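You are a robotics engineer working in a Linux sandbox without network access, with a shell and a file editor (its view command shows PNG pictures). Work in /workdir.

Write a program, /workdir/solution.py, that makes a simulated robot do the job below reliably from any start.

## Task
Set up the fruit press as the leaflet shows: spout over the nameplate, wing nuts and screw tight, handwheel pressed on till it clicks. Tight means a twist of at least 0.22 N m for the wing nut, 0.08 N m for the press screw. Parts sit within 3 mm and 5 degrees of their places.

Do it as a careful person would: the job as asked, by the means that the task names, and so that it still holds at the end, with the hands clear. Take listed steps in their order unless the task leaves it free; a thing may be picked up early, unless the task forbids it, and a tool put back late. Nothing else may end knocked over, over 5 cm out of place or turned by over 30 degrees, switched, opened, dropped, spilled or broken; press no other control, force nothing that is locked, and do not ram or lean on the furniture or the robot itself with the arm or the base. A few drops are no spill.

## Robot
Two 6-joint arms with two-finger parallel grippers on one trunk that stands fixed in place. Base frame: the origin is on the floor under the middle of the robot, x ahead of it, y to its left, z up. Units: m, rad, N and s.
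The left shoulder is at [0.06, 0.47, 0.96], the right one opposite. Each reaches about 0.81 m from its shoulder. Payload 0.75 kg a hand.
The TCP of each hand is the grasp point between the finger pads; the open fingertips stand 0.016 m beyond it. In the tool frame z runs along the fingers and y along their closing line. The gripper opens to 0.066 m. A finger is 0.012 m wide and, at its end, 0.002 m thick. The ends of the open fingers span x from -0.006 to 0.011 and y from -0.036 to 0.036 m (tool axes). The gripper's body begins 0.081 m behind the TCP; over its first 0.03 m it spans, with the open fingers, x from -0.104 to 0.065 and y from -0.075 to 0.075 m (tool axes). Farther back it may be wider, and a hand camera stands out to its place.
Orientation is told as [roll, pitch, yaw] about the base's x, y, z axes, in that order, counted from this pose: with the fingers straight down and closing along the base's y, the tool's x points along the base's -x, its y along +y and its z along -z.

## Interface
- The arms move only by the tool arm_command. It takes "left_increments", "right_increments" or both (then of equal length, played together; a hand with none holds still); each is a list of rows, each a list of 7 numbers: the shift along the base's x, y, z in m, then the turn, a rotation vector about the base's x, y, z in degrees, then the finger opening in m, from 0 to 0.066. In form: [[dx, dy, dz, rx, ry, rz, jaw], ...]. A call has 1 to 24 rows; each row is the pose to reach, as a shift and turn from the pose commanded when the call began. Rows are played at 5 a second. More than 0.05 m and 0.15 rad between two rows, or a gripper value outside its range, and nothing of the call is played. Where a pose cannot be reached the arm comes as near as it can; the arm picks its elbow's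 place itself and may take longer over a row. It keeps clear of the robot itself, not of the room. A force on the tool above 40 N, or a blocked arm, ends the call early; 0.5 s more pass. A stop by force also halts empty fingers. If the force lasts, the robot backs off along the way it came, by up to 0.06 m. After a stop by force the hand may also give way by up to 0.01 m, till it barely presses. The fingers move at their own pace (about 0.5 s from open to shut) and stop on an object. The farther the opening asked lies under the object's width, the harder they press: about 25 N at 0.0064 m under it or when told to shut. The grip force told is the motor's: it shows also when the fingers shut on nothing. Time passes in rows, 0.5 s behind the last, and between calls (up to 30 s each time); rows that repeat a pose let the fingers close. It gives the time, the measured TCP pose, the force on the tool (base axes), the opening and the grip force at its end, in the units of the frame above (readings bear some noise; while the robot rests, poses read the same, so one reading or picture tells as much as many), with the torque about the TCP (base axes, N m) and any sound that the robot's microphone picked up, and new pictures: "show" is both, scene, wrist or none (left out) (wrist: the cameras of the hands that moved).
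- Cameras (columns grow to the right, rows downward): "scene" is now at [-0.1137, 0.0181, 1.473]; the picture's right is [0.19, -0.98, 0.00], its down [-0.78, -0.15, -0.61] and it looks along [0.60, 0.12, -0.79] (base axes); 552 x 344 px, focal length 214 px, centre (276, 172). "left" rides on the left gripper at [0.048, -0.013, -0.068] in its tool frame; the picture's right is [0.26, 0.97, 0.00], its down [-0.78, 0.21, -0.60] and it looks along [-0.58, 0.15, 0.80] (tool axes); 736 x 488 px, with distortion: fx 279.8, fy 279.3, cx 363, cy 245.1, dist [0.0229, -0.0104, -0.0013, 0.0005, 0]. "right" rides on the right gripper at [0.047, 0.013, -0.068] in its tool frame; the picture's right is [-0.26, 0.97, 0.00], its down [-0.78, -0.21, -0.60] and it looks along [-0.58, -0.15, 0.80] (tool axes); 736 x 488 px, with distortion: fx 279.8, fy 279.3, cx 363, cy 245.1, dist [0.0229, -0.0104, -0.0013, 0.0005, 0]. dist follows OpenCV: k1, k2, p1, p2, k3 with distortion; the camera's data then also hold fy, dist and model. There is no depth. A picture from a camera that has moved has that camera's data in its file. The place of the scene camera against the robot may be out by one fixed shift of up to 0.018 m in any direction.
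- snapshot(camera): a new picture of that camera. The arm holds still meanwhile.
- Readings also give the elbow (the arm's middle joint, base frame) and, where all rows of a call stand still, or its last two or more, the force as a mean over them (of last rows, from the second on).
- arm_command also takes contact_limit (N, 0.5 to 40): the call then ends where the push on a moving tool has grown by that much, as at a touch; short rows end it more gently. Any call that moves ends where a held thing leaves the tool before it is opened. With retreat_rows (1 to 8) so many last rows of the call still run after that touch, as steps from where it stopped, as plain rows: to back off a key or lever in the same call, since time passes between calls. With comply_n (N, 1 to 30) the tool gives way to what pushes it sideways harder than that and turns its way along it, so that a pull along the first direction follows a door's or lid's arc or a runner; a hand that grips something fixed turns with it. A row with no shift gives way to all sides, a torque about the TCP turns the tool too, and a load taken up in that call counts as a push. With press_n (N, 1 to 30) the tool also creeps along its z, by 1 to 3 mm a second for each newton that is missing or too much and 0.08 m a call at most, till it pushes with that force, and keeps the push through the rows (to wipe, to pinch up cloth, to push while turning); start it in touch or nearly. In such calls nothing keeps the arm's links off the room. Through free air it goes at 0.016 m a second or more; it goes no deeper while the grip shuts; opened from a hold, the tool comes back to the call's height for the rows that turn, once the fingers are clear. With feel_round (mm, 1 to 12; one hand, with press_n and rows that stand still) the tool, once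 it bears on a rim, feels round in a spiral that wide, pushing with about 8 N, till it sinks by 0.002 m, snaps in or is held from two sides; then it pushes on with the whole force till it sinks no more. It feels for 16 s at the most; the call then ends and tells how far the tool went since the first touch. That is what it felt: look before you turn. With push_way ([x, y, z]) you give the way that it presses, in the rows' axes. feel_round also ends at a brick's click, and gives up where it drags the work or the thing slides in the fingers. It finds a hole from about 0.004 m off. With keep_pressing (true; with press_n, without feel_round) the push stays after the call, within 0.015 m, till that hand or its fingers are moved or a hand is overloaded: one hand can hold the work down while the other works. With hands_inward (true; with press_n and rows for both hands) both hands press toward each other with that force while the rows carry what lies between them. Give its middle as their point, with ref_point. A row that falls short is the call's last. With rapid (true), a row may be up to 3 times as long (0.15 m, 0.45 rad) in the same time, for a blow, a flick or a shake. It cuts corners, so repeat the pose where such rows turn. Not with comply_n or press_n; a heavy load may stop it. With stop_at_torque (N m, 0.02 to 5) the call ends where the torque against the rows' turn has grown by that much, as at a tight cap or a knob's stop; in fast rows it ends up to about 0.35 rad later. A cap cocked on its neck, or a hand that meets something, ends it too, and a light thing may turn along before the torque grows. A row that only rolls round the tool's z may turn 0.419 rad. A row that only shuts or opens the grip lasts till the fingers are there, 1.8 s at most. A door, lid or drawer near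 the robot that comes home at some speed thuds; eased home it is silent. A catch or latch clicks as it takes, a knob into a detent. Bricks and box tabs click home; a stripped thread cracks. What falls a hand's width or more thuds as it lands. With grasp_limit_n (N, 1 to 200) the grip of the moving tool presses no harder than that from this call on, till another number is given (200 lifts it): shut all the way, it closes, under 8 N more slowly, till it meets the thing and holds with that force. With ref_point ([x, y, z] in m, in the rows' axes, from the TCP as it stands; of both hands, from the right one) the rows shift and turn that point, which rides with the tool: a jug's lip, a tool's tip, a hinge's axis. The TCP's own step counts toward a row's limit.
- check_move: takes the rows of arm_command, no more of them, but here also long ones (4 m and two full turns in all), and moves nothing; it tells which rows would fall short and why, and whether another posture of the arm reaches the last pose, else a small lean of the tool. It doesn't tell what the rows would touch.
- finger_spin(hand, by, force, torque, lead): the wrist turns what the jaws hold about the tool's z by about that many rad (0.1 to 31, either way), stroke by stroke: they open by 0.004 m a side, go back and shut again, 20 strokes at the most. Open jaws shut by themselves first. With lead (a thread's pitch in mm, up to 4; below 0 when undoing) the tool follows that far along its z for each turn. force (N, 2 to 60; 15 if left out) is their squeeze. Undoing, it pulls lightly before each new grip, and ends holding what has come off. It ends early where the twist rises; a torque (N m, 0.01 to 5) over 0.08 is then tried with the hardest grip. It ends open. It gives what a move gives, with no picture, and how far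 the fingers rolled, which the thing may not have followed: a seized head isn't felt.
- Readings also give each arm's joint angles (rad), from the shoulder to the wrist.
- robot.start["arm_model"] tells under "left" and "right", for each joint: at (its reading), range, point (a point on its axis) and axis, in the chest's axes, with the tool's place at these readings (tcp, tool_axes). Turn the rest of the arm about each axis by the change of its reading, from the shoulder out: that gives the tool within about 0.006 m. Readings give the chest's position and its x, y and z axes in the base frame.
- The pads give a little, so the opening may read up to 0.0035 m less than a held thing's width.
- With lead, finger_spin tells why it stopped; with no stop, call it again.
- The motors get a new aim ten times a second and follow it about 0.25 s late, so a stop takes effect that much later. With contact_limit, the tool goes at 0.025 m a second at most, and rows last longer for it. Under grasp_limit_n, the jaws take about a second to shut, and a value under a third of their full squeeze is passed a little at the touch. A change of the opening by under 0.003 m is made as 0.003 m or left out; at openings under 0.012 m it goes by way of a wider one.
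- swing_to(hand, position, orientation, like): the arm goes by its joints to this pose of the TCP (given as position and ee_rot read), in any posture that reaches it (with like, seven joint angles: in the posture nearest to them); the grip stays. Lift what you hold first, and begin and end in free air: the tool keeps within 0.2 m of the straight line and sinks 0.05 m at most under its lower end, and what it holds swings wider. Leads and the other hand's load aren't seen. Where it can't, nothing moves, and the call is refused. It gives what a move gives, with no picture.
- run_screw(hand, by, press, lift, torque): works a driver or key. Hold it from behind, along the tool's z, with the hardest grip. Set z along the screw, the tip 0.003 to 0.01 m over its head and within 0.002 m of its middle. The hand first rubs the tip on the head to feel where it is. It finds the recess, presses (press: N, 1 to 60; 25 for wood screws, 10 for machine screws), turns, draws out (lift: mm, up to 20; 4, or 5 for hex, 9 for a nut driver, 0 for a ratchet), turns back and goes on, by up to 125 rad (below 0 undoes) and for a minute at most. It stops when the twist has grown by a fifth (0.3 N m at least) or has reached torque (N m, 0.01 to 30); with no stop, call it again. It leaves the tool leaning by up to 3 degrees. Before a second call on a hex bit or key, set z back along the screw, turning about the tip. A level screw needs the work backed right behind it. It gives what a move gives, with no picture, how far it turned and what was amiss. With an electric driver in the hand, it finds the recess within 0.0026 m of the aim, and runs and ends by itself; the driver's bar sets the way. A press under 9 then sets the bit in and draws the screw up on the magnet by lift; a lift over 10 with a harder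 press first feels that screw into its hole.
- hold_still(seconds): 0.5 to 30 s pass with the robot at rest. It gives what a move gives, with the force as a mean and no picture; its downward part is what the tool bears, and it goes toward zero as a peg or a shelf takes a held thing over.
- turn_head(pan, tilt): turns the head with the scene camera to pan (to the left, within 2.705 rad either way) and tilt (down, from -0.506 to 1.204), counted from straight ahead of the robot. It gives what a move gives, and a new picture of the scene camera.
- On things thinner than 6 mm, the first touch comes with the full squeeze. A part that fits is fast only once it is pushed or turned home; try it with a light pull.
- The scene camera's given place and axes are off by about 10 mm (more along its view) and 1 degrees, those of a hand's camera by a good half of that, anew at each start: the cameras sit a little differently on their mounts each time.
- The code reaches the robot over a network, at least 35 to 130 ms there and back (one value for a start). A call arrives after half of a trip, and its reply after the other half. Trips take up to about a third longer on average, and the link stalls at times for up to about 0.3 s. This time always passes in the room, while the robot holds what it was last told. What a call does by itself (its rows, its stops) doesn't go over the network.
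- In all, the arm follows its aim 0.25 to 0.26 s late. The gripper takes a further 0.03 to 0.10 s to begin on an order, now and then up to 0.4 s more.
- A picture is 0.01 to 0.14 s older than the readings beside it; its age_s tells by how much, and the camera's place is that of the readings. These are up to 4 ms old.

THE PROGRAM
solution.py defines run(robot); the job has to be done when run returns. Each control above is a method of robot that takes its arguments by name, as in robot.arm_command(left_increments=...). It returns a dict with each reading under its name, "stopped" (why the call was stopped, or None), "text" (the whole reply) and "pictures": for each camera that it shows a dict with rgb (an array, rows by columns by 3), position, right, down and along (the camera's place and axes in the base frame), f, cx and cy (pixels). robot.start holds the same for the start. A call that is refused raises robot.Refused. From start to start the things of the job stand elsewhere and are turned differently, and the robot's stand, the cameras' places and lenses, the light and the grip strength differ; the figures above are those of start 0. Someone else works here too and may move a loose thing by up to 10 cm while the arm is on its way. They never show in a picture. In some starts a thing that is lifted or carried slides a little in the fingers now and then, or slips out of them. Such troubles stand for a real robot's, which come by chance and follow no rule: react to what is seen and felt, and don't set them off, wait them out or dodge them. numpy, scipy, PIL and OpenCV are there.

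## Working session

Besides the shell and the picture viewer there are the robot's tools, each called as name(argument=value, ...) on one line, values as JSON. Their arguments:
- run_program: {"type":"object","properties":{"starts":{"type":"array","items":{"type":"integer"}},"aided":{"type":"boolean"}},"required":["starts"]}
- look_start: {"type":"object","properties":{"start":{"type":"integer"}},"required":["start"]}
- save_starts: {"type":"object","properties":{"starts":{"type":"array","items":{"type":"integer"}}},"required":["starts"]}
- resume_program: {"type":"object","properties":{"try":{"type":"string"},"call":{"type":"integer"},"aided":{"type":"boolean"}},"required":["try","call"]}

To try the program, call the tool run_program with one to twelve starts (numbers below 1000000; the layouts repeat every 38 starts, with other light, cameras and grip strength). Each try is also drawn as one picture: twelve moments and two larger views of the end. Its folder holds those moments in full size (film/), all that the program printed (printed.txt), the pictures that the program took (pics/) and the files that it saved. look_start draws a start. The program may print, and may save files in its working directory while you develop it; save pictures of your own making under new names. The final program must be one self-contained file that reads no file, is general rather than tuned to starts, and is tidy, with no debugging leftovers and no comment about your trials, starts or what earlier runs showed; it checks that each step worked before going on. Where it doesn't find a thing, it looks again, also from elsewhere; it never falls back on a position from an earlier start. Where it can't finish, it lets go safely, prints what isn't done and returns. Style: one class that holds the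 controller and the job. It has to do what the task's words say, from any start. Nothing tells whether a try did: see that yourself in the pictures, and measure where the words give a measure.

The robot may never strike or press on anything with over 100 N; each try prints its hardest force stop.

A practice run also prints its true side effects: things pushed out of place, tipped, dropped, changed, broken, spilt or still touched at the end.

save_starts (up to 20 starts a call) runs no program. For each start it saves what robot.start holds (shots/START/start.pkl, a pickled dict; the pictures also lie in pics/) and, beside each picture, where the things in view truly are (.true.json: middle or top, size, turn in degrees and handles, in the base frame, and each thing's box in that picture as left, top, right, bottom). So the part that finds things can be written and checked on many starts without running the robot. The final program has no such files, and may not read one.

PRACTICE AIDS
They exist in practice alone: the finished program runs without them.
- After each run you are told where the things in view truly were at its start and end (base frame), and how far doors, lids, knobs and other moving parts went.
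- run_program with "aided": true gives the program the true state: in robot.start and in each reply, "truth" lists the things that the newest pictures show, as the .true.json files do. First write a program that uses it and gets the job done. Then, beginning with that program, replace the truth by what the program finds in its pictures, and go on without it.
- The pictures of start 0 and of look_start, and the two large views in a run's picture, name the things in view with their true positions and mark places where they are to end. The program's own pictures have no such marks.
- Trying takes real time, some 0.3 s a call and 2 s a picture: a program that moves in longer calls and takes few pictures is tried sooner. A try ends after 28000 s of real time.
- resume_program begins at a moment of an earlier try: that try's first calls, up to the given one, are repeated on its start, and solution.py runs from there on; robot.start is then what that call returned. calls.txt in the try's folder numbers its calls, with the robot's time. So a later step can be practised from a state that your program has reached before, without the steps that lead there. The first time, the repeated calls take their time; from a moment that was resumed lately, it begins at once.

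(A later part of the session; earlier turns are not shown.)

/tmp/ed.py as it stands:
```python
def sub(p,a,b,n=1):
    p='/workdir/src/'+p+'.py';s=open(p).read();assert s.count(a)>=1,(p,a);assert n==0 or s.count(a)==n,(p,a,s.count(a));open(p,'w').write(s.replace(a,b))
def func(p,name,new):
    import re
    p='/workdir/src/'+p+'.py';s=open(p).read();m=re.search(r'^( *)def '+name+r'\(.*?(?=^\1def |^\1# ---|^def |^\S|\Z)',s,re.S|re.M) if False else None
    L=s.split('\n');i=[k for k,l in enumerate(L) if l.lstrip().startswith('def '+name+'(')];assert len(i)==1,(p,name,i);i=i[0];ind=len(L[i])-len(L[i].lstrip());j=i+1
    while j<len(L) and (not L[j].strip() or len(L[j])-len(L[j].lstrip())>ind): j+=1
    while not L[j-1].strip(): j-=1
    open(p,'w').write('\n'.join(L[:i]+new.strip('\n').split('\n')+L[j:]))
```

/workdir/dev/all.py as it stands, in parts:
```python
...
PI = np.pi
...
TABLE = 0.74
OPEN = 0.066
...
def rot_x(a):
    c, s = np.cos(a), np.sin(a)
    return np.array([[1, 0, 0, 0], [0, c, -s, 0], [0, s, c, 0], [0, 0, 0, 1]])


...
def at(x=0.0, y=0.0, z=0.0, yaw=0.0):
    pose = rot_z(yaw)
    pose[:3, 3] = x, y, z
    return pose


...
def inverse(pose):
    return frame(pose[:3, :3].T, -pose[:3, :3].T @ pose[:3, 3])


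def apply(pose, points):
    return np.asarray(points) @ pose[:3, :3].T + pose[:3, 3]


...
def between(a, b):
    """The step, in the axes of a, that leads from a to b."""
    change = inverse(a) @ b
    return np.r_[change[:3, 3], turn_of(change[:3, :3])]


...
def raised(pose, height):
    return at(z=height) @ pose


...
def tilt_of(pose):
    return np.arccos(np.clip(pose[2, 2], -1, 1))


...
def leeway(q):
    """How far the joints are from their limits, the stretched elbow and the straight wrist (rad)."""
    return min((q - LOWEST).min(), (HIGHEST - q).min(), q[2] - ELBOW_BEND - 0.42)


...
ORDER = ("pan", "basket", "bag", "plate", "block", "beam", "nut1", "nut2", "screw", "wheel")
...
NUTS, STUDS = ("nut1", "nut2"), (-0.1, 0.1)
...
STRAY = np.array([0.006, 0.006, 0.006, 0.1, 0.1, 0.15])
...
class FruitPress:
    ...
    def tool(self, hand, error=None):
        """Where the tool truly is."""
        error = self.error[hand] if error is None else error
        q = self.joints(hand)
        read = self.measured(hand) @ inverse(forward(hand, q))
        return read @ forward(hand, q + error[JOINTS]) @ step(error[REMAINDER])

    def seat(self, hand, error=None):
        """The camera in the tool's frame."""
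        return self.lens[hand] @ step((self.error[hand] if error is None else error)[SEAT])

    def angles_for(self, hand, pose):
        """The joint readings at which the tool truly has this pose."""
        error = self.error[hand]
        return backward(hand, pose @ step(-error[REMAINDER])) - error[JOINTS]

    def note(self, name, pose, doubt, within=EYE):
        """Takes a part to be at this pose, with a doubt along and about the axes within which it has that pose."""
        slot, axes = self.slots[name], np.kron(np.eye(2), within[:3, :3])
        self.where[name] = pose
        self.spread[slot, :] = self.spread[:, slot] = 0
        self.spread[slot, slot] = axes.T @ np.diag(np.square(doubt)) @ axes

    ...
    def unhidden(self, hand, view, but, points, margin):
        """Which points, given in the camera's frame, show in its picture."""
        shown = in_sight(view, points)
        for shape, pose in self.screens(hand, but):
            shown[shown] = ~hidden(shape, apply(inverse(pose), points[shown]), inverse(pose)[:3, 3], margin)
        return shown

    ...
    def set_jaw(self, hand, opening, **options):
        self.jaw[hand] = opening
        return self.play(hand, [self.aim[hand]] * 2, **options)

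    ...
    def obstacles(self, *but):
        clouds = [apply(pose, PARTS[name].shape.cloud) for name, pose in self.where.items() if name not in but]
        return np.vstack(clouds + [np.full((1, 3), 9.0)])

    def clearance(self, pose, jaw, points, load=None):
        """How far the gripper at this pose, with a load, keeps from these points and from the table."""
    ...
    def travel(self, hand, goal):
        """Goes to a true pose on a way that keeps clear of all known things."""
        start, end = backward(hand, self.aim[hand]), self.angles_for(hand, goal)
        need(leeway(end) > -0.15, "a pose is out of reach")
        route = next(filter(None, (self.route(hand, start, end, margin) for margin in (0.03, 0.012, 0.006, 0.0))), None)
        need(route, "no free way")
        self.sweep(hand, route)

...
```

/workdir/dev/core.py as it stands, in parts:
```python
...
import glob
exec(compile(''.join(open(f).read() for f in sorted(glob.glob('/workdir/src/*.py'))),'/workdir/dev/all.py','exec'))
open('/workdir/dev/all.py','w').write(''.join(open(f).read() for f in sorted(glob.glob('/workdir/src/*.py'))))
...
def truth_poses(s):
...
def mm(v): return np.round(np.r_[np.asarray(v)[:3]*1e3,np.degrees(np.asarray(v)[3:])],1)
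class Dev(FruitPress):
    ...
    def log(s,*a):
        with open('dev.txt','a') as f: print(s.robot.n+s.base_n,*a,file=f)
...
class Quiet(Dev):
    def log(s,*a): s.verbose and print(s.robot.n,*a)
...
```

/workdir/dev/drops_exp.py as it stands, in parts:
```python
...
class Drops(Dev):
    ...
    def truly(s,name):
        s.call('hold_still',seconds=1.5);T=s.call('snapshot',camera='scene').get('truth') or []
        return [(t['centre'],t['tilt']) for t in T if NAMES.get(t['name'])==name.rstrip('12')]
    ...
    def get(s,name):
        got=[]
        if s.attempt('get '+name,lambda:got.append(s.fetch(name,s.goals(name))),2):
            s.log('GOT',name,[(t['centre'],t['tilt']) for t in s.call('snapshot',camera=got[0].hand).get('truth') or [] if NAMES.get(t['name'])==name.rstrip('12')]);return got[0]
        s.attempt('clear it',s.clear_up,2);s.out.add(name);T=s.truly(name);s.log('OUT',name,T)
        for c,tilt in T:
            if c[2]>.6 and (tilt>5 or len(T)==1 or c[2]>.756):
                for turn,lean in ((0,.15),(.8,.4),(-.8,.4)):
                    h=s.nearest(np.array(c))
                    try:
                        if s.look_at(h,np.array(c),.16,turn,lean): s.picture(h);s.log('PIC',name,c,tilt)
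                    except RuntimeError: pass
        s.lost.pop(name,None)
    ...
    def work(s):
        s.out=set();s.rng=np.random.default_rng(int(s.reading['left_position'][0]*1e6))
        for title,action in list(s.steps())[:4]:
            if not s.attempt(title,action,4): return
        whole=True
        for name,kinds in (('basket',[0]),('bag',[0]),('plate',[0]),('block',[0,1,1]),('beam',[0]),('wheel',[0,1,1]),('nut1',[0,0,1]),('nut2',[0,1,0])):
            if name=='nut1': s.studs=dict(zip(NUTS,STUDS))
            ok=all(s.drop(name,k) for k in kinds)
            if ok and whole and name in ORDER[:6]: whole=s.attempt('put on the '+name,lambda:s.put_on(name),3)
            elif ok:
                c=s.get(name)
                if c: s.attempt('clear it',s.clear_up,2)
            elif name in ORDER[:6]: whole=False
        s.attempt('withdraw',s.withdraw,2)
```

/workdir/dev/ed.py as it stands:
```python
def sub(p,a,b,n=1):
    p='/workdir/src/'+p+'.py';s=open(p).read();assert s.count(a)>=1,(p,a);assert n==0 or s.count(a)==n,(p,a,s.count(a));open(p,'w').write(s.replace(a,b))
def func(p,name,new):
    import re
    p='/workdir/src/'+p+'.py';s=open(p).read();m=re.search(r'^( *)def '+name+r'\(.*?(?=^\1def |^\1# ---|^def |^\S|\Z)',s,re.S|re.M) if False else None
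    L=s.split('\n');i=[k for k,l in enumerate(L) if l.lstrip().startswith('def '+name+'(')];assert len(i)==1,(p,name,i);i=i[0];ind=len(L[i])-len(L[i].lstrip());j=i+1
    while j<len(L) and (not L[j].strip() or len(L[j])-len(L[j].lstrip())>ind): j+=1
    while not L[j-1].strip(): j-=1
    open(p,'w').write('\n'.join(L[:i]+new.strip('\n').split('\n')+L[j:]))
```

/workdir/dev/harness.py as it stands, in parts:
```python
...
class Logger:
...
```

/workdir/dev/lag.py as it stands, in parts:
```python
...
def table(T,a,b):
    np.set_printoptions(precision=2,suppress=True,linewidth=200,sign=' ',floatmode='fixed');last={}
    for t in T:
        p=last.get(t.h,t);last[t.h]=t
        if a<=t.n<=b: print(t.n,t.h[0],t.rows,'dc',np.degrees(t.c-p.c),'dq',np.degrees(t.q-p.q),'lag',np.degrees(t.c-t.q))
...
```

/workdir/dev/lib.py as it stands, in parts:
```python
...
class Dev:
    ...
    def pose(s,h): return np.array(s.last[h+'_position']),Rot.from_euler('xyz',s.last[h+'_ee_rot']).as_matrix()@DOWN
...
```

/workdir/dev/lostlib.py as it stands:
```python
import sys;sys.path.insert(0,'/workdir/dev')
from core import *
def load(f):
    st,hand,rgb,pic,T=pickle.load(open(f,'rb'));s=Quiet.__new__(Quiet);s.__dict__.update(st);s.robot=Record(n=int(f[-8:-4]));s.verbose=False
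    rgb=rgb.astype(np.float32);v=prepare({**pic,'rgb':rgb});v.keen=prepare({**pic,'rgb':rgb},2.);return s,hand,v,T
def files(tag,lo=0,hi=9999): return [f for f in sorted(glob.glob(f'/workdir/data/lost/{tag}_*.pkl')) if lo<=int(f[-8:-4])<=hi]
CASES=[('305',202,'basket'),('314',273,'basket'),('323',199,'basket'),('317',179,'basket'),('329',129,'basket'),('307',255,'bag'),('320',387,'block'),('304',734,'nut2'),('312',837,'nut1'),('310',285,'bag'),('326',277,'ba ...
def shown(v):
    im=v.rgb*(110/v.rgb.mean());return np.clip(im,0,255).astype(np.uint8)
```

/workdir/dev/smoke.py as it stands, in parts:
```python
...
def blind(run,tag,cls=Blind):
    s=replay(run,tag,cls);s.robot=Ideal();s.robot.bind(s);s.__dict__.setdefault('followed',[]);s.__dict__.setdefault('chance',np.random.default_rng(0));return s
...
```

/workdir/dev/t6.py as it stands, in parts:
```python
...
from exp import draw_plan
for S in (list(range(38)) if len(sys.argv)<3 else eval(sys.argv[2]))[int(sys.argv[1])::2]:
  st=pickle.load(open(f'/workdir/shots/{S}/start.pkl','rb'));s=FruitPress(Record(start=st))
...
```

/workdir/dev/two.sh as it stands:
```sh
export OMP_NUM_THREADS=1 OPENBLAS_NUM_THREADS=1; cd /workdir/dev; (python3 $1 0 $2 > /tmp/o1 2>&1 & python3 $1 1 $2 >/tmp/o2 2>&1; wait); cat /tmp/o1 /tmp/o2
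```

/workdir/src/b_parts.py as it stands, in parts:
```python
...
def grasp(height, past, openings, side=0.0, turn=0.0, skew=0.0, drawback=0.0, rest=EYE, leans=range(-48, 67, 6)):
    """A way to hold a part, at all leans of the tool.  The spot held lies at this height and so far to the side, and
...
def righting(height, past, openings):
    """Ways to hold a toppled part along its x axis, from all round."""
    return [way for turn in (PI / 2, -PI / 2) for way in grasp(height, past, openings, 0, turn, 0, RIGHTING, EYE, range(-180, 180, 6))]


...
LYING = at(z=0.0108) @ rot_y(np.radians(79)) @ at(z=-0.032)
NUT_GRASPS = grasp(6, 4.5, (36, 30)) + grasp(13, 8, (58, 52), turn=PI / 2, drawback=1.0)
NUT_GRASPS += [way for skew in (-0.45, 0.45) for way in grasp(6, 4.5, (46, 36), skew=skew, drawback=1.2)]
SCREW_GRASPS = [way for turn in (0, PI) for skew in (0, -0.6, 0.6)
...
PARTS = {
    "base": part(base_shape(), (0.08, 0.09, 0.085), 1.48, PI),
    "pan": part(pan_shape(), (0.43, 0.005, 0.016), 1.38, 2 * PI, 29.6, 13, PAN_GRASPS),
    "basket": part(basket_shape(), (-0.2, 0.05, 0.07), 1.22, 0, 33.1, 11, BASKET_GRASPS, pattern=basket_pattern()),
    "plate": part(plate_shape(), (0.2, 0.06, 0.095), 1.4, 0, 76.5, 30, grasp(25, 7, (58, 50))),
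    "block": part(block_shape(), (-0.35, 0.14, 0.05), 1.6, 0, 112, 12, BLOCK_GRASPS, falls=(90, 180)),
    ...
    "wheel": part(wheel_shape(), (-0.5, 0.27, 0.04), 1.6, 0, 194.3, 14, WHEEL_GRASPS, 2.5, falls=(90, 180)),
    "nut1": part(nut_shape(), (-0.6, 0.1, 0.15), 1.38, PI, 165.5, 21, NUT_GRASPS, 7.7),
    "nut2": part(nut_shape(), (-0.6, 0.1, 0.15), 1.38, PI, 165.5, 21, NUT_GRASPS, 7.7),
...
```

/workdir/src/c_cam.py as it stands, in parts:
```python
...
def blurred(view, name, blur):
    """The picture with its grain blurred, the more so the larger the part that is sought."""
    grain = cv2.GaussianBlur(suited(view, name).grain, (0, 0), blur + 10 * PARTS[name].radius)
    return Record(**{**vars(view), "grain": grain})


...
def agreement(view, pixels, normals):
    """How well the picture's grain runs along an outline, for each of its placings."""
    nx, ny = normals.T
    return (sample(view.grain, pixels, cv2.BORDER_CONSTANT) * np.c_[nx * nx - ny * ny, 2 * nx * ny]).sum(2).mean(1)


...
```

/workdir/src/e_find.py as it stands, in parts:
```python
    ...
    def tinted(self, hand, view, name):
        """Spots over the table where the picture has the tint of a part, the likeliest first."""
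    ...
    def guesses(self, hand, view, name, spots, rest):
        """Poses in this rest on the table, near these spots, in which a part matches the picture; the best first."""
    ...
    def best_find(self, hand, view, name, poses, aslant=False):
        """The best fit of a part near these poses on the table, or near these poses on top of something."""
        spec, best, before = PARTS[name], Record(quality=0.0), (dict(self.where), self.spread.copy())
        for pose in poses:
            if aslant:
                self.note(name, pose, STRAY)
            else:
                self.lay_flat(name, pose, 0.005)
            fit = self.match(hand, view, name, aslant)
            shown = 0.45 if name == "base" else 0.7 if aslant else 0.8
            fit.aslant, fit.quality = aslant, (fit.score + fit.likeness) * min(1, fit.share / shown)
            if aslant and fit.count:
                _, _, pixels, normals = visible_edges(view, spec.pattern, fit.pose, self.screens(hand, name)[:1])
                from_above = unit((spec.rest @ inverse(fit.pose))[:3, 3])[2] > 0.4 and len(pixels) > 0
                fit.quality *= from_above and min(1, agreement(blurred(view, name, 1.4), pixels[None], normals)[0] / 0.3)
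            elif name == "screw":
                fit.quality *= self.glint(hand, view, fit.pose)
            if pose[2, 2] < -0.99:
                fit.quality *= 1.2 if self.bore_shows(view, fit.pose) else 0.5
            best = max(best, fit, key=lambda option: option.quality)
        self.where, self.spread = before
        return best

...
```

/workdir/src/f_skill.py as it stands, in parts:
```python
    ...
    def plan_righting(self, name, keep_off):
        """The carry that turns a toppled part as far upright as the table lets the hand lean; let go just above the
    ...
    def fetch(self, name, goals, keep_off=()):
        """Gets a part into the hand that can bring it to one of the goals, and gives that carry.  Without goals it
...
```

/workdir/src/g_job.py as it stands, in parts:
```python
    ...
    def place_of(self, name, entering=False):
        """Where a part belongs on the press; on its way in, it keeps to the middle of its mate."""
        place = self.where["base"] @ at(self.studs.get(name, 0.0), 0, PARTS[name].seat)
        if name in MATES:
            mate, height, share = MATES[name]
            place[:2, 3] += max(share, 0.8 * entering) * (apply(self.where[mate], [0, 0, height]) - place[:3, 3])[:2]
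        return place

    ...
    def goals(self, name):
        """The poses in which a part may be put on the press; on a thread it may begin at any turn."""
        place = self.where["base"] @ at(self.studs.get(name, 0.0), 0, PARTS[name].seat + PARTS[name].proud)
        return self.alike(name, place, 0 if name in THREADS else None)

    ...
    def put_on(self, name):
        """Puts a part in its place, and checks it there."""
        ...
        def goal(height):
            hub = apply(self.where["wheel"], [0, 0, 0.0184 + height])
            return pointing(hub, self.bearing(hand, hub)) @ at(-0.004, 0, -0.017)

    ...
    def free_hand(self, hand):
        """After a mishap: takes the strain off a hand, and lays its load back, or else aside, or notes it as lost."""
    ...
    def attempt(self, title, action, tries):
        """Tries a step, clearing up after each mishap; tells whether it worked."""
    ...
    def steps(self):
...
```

```bash
cd /workdir/dev; python3 - <<'EOF'
from ed import *
sub('e_find','''                fit.quality *= from_above and min(1, agreement(blurred(view, name, 1.4), pixels[None], normals)[0] / 0.3)
''','''                fit.quality *= from_above and min(1, agreement(blurred(view, name, 1.4), pixels[None], normals)[0] / 0.3)
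                fit.quality *= 0.9 if spec.rough > 1 else 1.0
''')
sub('b_parts','NUT_GRASPS = grasp(6, 4.5, (36, 30)) + grasp(13, 8, (58, 52), turn=PI / 2, drawback=1.0)\n','NUT_GRASPS = grasp(6, 4.5, (36, 30)) + grasp(13, 8, (58, 52), turn=PI / 2, drawback=1.0) + righting(13, 5, (58, 52))\n')
sub('b_parts','NUT_GRASPS, 7.7),','NUT_GRASPS, 7.7, falls=(90, 180)),',2)
EOF
cat > t50.py <<'EOF'
from lostlib import *
F=[f for tag in('304','312','320','336') for f in files(tag)];cnt={}
for f in F[int(sys.argv[1])::2]:
    st=pickle.load(open(f,'rb'))[0]
    if not any(n in NUTS for n in st['lost']): continue
    s,hand,v,T=load(f);name=[n for n in s.lost if n in NUTS][-1];spec=PARTS[name];cam=s.tool(hand)@s.seat(hand)
    trs=[t for t in T if t['name']=='wing nut' and t['centre'][2]<.76]
    for n in NUTS: s.where.pop(n,None)
    s.tinted(hand,v,name)
    for t in trs:
        c=np.array(t['centre']);p=apply(inverse(cam),c[None])
        if np.linalg.norm(p)>.4 or not s.unhidden(hand,v,name,p,.012)[0]: continue
        key=(f[-12:-9],t['tilt'],round(c[0],2));cnt[key]=cnt.get(key,0)+1
        if cnt[key]>4: continue
        q=[]
        for rest in [spec.rest]+spec.falls:
            bs=s.bore_shows;s.bore_shows=lambda *a:(q.append('B' if bs(*a) else 'b') if 0 else 0) or True
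            b=s.best_find(hand,v,name,s.guesses(hand,v,name,[c],rest)[:2]);s.bore_shows=bs
            q.append(f'{b.quality/(1.2 if rest[2,2]<-.9 else 1):.2f}'+('B' if rest[2,2]<-.9 and b.quality and bs(v,b.pose) else ''))
        print(t['tilt'],f[-12:-4],round(np.linalg.norm(p),2),*q,flush=True)
EOF
time sh two.sh t50.py | sort -n
```

```text
0 304_0702 0.37 1.63 0.62 0.97B
0 304_0704 0.29 1.54 0.79 1.05B
0 304_0741 0.37 1.61 0.56 0.93B
0 304_0753 0.37 1.54 0.73 1.20B
0 304_0761 0.4 1.44 0.66 1.08B
0 304_0779 0.37 1.61 0.63 0.87B
0 304_0789 0.4 1.42 0.69 0.87B
0 312_0870 0.37 1.63 0.73 1.37B
0 320_0896 0.32 1.56 0.84 1.31B
0 336_0764 0.34 1.55 0.68 0.91B
0 336_0787 0.29 1.60 0.78 1.28B
0 336_0811 0.3 1.59 0.72 1.07B
0 336_0894 0.32 1.54 0.64 0.96B
0 336_0947 0.32 1.55 0.53 0.88B
0 336_0977 0.4 1.60 0.86 1.14B
0 336_0979 0.37 1.55 0.67 1.13B
0 336_0985 0.31 1.03 0.62 0.77B
0 336_1029 0.37 1.60 0.76 1.28B
90 320_0759 0.3 0.84 1.42 0.65
90 320_0761 0.31 0.93 1.37 0.52
90 320_0763 0.3 0.55 1.47 0.61
90 320_0765 0.26 0.71 1.41 0.58
90 320_0767 0.26 0.79 1.41 0.44B
90 320_0769 0.26 0.48 1.44 0.59
90 320_0793 0.38 0.75 1.44 0.63
90 320_0799 0.26 0.87 1.40 0.54
90 336_0943 0.32 0.58 1.24 0.61B
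90 336_0945 0.34 0.72 1.18 0.72
90 336_0947 0.31 0.53 1.49 0.69
90 336_0949 0.27 0.44 1.36 0.59
90 336_0951 0.27 0.52 1.18 0.66
90 336_0953 0.26 0.67 1.45 0.74
90 336_0981 0.27 0.42 1.34 0.53
90 336_0983 0.27 0.57 1.18 0.68
180 312_1024 0.32 1.10 0.70 1.57B
180 312_1026 0.34 0.90 0.77 1.52B
180 312_1028 0.3 0.99 0.82 1.57B
180 312_1030 0.26 1.04 0.59 1.58B
180 312_1032 0.26 1.01 0.75 1.34B
180 312_1034 0.26 0.94 0.63 1.55B
180 312_1062 0.26 1.06 0.50 1.55B
180 312_1064 0.26 1.02 0.65 1.39B
180 320_0923 0.33 1.06 0.78 1.54B
180 320_0925 0.32 0.96 0.81 1.58B
180 320_0927 0.27 1.04 0.73 1.46B
180 320_0929 0.27 1.09 0.78 1.38B
180 320_0931 0.27 0.90 0.83 1.57B
180 320_0959 0.27 1.04 0.72 1.52B
180 320_0961 0.26 1.05 0.53 1.43B
180 320_0963 0.27 0.93 0.70 1.56B
real	0m21.591s
user	0m39.614s
sys	0m1.640s
```

```bash
cd /workdir/dev; python3 - <<'EOF'
from ed import *
sub('e_find','            if pose[2, 2] < -0.99:\n','            if pose[2, 2] < -0.99 and name not in NUTS:\n')
EOF
cat > drops2.py <<'EOF'
from drops_exp import *
class Drops2(Drops):
    def look_for(s,name,*a):
        if name not in s.out: super().look_for(name,*a)
    def get(s,name):
        got=[]
        if s.attempt('get '+name,lambda:got.append(s.fetch(name,s.goals(name))),2):
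            s.log('GOT',name);return got[0]
        s.give_up(name)
    def give_up(s,name):
        s.attempt('clear it',s.clear_up,2);s.out.add(name);T=s.truly(name);s.log('OUT',name,T);s.lost.pop(name,None)
    def drop(s,name,toss):
        if toss: return super().drop(name,toss)
        carry=s.get(name)
        if not carry: return False
        hand=carry.hand;load=s.held[hand];pts=s.obstacles();B=s.where['base'];r=PARTS[name].radius
        try:
            for k in range(300):
                d=B[:3,:3]@(s.rng.uniform(-1,1,3)*[.129+.4*r,.079+.4*r,0])
                if np.hypot(*d[:2])<.06 or d[0]<-.04 and B[0,3]+d[0]<s.table[0][0]+.08: continue
                P=[at(*d[:2],h)@carry.goal@inverse(load.pose) for h in np.arange(-.1,.15,.02)]
                P=[p for p in P if (p@load.pose)[2,3]>TABLE+.07 and leeway(s.angles_for(hand,p))>0 and all(s.clearance(raised(p,u),OPEN,pts,load)>.015 for u in (0,.03,.06,.09))]
                if P: break
            s.travel(hand,P[0]);s.set_jaw(hand,OPEN);s.set_jaw(hand,0.)
        except (RuntimeError,IndexError) as e: s.log('TROUBLE',e)
        s.log('DROP',name,'over',s.tool(hand)[:3,3].round(2),s.truly(name))
        s.attempt('clear it',s.clear_up,2);return True
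    def work(s):
        s.out=set();s.rng=np.random.default_rng(int(s.reading['left_position'][0]*1e6))
        for title,action in list(s.steps())[:3]:
            if not s.attempt(title,action,4): return
        whole=True
        for name,kinds in (('pan',[0]*int(s.rng.uniform()<.6)),('basket',[0]),('bag',[0]*int(s.rng.uniform()<.3)),('plate',[0]),('block',[0]),('beam',[]),('nut1',[0]),('nut2',[1,1]),('screw',[0]),('wheel',[0])):
            if name=='nut1': s.studs=dict(zip(NUTS,STUDS))
            ok=all(s.drop(name,k) for k in kinds)
            if ok and whole and name in ORDER[:6]:
                whole=s.attempt('put on the '+name,lambda:s.put_on(name),2)
                if not whole: s.give_up(name)
            elif ok and kinds:
                if s.get(name): s.attempt('clear it',s.clear_up,2)
            elif name in ORDER[:6]: whole=False
        s.attempt('withdraw',s.withdraw,2)
EOF
cat > stub2.py <<'EOF'
import sys; sys.path.insert(0,'/workdir/dev')
from drops2 import *
def run(robot):
    b=[t for t in robot.start['truth'] if t['name']=='press base'][0]['centre']
    plain=any(np.linalg.norm(truth_poses(s)['base'][:2,3]-b[:2])<.002 for s in (1000,1003,1004,1007,1008))
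    (Dev if plain else Drops2)(Logger(robot)).work()
EOF
cat smoke.py | head -60; (time sh two.sh t6.py "[15,16,19,0,7,23,25,33]") 2>&1 | cut -c1-250
```

```text
"ideal robot with stubbed vision: exercises the code paths"
from core import *
class Ideal:
    class Refused(Exception): pass
    def __init__(r): r.n=0
    def bind(r,s): r.s=s;r.aim=dict(s.aim)
    def reply(r):
        s=r.s;d=dict(s.reading);d['stopped']=None;d['text']='';d['heard']=None;r.n+=1
        for h in HANDS:
            T=r.aim[h];q=backward(h,T);T=forward(h,q-(s.lag(h,q,1)+s.lag(h,q,-1))/2);q=backward(h,T)
            d[h+'_position']=T[:3,3];d[h+'_ee_rot']=Rotation.from_matrix((T@rot_y(PI))[:3,:3]).as_euler('xyz');d[h+'_joint angles']=np.insert(q*MIRROR[h],2,0)
            d[h+'_force']=np.zeros(3);d[h+'_gripper_width']=max(s.jaw[h],.02)
        return d
    def arm_command(r,**k):
        for h in HANDS:
            if h+'_increments' in k:
                row=np.array(k[h+'_increments'][-1]);r.aim[h]=moved(r.s.aim[h],np.r_[row[:3],np.radians(row[3:6])])
        return r.reply()
class Blind(Quiet):
    def picture(s,hand): return Record()
    def sight(s,hand,view,name,*a): return Record(good=True,score=.9,count=100,share=1.)
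    def check_hold(s,hand,view): return Record(score=.9)
    def check_neighbours(s,*a): pass
def blind(run,tag,cls=Blind):
    s=replay(run,tag,cls);s.robot=Ideal();s.robot.bind(s);s.__dict__.setdefault('followed',[]);s.__dict__.setdefault('chance',np.random.default_rng(0));return s
if __name__=='__main__':
    s=blind('041_start247','nameplatef');s.verbose=False
    for n in ORDER[:6]:
        try: s.put_on(n)
        except RuntimeError as e:
            print(n,e,mm(between(s.place_of(n),s.where[n])) if n in s.where else '');s.where[n]=s.place_of(n);s.fitted.append(n)
        print(n,s.robot.n,mm(between(s.place_of(n),s.where[n])))
        if n=='plate':
            s.fitted.pop();s.where[n]=at(.004)@s.where[n];s.verbose=True;s.put_on(n);s.verbose=False
15 19 s tow [-190   54    0] jut -5 beam#>1.1 nut1#>1.8 block>1.2 rrrrr | 
19 20 s tow [-127  -44  -10] jut -79 nut2#>1.0 rlr | screw r5.3*>r1.6 
7 25 s tow [-68  41 -40] jut -74 beam>3.2 rlr | 
25 21 s tow [-25  25   0] jut -110 nut2#>4.3 rr | beam r2.3* 
16 25 s tow [-106   -3    0] jut -23 beam#>1.1 lll | nut1 r5.3*>r0.0 nut2 l7.0*>l0.0 
0 16 s tow [-160  -34    0] jut 36 beam#>1.1 llll | 
23 21 s tow [-201   10    0] jut 19 beam#>1.7 nut1#>1.0 nut2#>1.1 lrrrrr | pan l2.4>l0.4 nut1 r2.4>r1.3 
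33 20 s tow [-111  -23   10] jut -53 beam#>1.1 lrr | 

real	2m46.779s
user	5m28.236s
sys	0m0.447s
```

```bash
cd /workdir/dev; python3 smoke.py 2>&1 | tail -12; cat > t51.py <<'EOF'
from smoke import *
for tilt in (0,1):
  for yaw in (0,1,2):
    s=blind('041_start247','beamp');s.verbose=False;n='nut1';p=s.where[n];s.where[n]=at(*p[:2,3],TABLE,yaw)@PARTS[n].falls[tilt]
    try: c=s.plan_righting(n,());print(tilt,yaw,c.cost<np.inf and (c.hand,round(c.cost,1),np.degrees([tilt_of(c.source),tilt_of(c.goal)]).round()))
    except RuntimeError as e: print(tilt,yaw,e)
s=blind('041_start247','panp');s.verbose=False;B=s.where['base'];s.note('basket',B@at(0,.105,.014)@rot_x(-.45),STRAY)
s.put_on('basket');print(mm(between(s.place_of('basket'),s.where['basket'])))
c=s.fetch('bag',s.goals('bag'));s.held[c.hand].returnable=False;s.free_hand(c.hand);print(s.where['bag'][:3,3],s.held)
EOF
python3 t51.py
```

```text
178 SEATED plate [  2.6  -3.5  -7.8  -1.5   0.5 135. ] 1.3349947948532013
179 SEATED plate [  2.6  -3.5  -7.8  -1.5   0.5 135. ] 1.3349947948532013
Traceback (most recent call last):
  File "/workdir/dev/smoke.py", line 34, in <module>
    s.fitted.pop();s.where[n]=at(.004)@s.where[n];s.verbose=True;s.put_on(n);s.verbose=False
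                                                                 ~~~~~~~~^^^
  File "/workdir/dev/all.py", line 2043, in put_on
    need(self.seated(hand, name, proud), f"the {name} does not sit in its place")
    ~~~~^^^^^^^^^^^^^^^^^^^^^^^^^^^^^^^^^^^^^^^^^^^^^^^^^^^^^^^^^^^^^^^^^^^^^^^^^
  File "/workdir/dev/all.py", line 28, in need
    raise RuntimeError(trouble)
RuntimeError: the plate does not sit in its place
0 0 ('left', np.float64(13.1), array([90., 48.]))
0 1 ('left', np.float64(15.3), array([90., 48.]))
0 2 ('left', np.float64(11.8), array([90., 18.]))
1 0 ('left', np.float64(19.5), array([180.,  90.]))
1 1 False
1 2 ('left', np.float64(19.4), array([180.,  90.]))
[ 0.3 -1.5 -4.1 -0.4 -0.3 30. ]
[ 0.3883 -0.418   0.74  ] {'left': None, 'right': None}
```

```bash
cd /workdir/dev; (time sh two.sh t6.py "[s for s in range(38) if s not in (15,16,19,0,7,23,25,33)]".replace) 2>&1 | head -0; sed -i 's/eval(sys.argv\[2\]))/eval(sys.argv[2]))/' t6.py; L=$(python3 -c "print(str([s for s in range(38) if s not in (15,16,19,0,7,23,25,33)]).replace(' ',''))"); (sh two.sh t6.py "$L" > /tmp/t6.out 2>&1 &); sleep 570; cat /tmp/o1 /tmp/o2 | cut -c1-200
```

```text
1 18 s tow [-147    8    0] jut -26 beam#>1.2 lrrr | 
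3 22 s tow [-82  -3  10] jut -92 beam#>1.1 rr | 
5 24 s tow [-105  -56  -10] jut -113 nut1#>1.1 nut2#>1.2 rrr | 
8 50 s tow [-71  16  40] jut -67 screw#>4.8 beam>2.0 lrr | nut2 r3.4*>r0.1 
   [-71.  16.  20.] [3.4, 7.0] 
   [-71.  16.  40.] [4.8, 3.4]
10 16 s tow [-230 -146   10] jut 30 screw#>1.5 beam>1.1 llllll | wheel r2.7 
12 19 s tow [-132  -56    0] jut -53 beam#>1.2 lrlr | nut1 l5.2*>l0.0 
14 26 s tow [-94  -9  20] jut -15 beam#>1.0 rrr | nut2 r4.3*>r0.1 screw r3.6 
18 24 s tow [-26 -18   0] jut -104 r | beam r2.3* nut1 l1.3>r0.1 
21 20 s tow [-136  -45    0] jut -75 beam#>1.0 llll | 
24 19 s tow [-204   13  -80] jut 4 beam#>1.1 rrrrlr | 
27 29 s tow [-108   45    0] jut -62 block#>1.0 rr | 
29 48 s tow [-178   29    0] jut 2 beam#>4.1 nut1>1.3 lrrr | nut2 r5.7*>r0.0 
   [-178.   29.    0.] [4.1, 5.7] 
   [-178.   29.   20.] [4.1, 5.7]
2 22 s tow [-159    1  -20] jut -66 beam#>1.2 rlll | 
4 25 s tow [-195  -70  -90] jut -13 beam#>1.1 llllllr | 
6 22 s tow [-177  -56   20] jut 4 beam#>1.1 llrrr | pan l2.2>l1.1 screw r5.7*>r1.7 
9 20 s tow [-65 -17  60] jut -57 beam>3.5 llrrr | 
11 27 s tow [-64  40  60] jut -57 beam>3.2 rrrr | nut2 r4.0*>r0.1 screw r3.3 
13 22 s tow [-119  -37    0] jut -86 screw#>1.4 lrrr | 
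17 135 s tow [-115 -106  -10] jut -41 beam#>1.1 basket>1.1 lllr | screw l8.3*>l1.6 
   [ -85. -121.  -10.] [50.0] 
   [-115. -106.  -10.] [8.3] 
   [ -85. -121.   10.] [8.3] 
   [ -85. -121.  -30.] [50.0] 
   [-115. -106.  -30.] [50.0] 
   [-115. -106.   10.] [8.3]
20 26 s tow [-210   27   20] jut 8 beam#>1.1 lllll | nut2 r4.4*>r0.0 
22 24 s tow [-123  -42  -10] jut -22 nut2#>1.1 llr | beam l3.2* 
```

```bash
sleep 120; cd /workdir/dev; cat /tmp/o1 /tmp/o2 | grep -E "^(26|28|30|31|32|34|35|36|37) |FAIL|STUCK" | cut -c1-200; pgrep -af t6.py; mkdir -p /tmp/old && sed 's#/workdir/src/#/workdir/data/src044/#g; s#/workdir/dev/all.py#/tmp/old/all.py#g' core.py > /tmp/old/core.py && cp smoke.py /tmp/old/ && cd /tmp/old && python3 smoke.py 2>&1 | tail -4
```

```text
31 21 s tow [-144    9    0] jut -55 beam#>1.1 screw#>1.1 rrrr | pan l1.1>l0.1 
34 19 s tow [-120  -40  -10] jut -18 screw#>1.1 beam>1.2 lll | 
36 26 s tow [-97 -98  20] jut -114 beam#>2.6 llr | 
26 25 s tow [-128  -74   10] jut 1 screw#>1.1 beam>1.2 llll | 
28 33 s tow [ -43 -174  -60] jut -70 nut1#>3.6 nut2#>1.0 basket>1.0 beam>2.4 llrr | 
30 19 s tow [-163  -71    0] jut -51 beam#>1.1 lrrr | screw r6.8*>r1.5 
16137 sh two.sh t6.py [1,2,3,4,5,6,8,9,10,11,12,13,14,17,18,20,21,22,24,26,27,28,29,30,31,32,34,35,36,37]
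16139 sh two.sh t6.py [1,2,3,4,5,6,8,9,10,11,12,13,14,17,18,20,21,22,24,26,27,28,29,30,31,32,34,35,36,37]
    ~~~~^^^^^^^^^^^^^^^^^^^^^^^^^^^^^^^^^^^^^^^^^^^^^^^^^^^^^^^^^^^^^^^^^^^^^^^^^
  File "/tmp/old/all.py", line 28, in need
    raise RuntimeError(trouble)
RuntimeError: the plate does not sit in its place
```

```bash
cd /workdir; sleep 45; cat /tmp/o1 /tmp/o2 | grep -E "^(32|35|37) |FAIL|STUCK" | cut -c1-200; cp dev/stub2.py solution.py; python3 -c "import solution" && rm -rf data/src045 && cp -r src data/src045
```

```text
32 19 s tow [-96 -32  60] jut -96 beam>1.1 llrr | 
35 20 s tow [-148    5    0] jut -14 beam#>1.1 rllr | 
37 24 s tow [-129   13  -80] jut -65 beam#>1.0 rlrlrl | 
```

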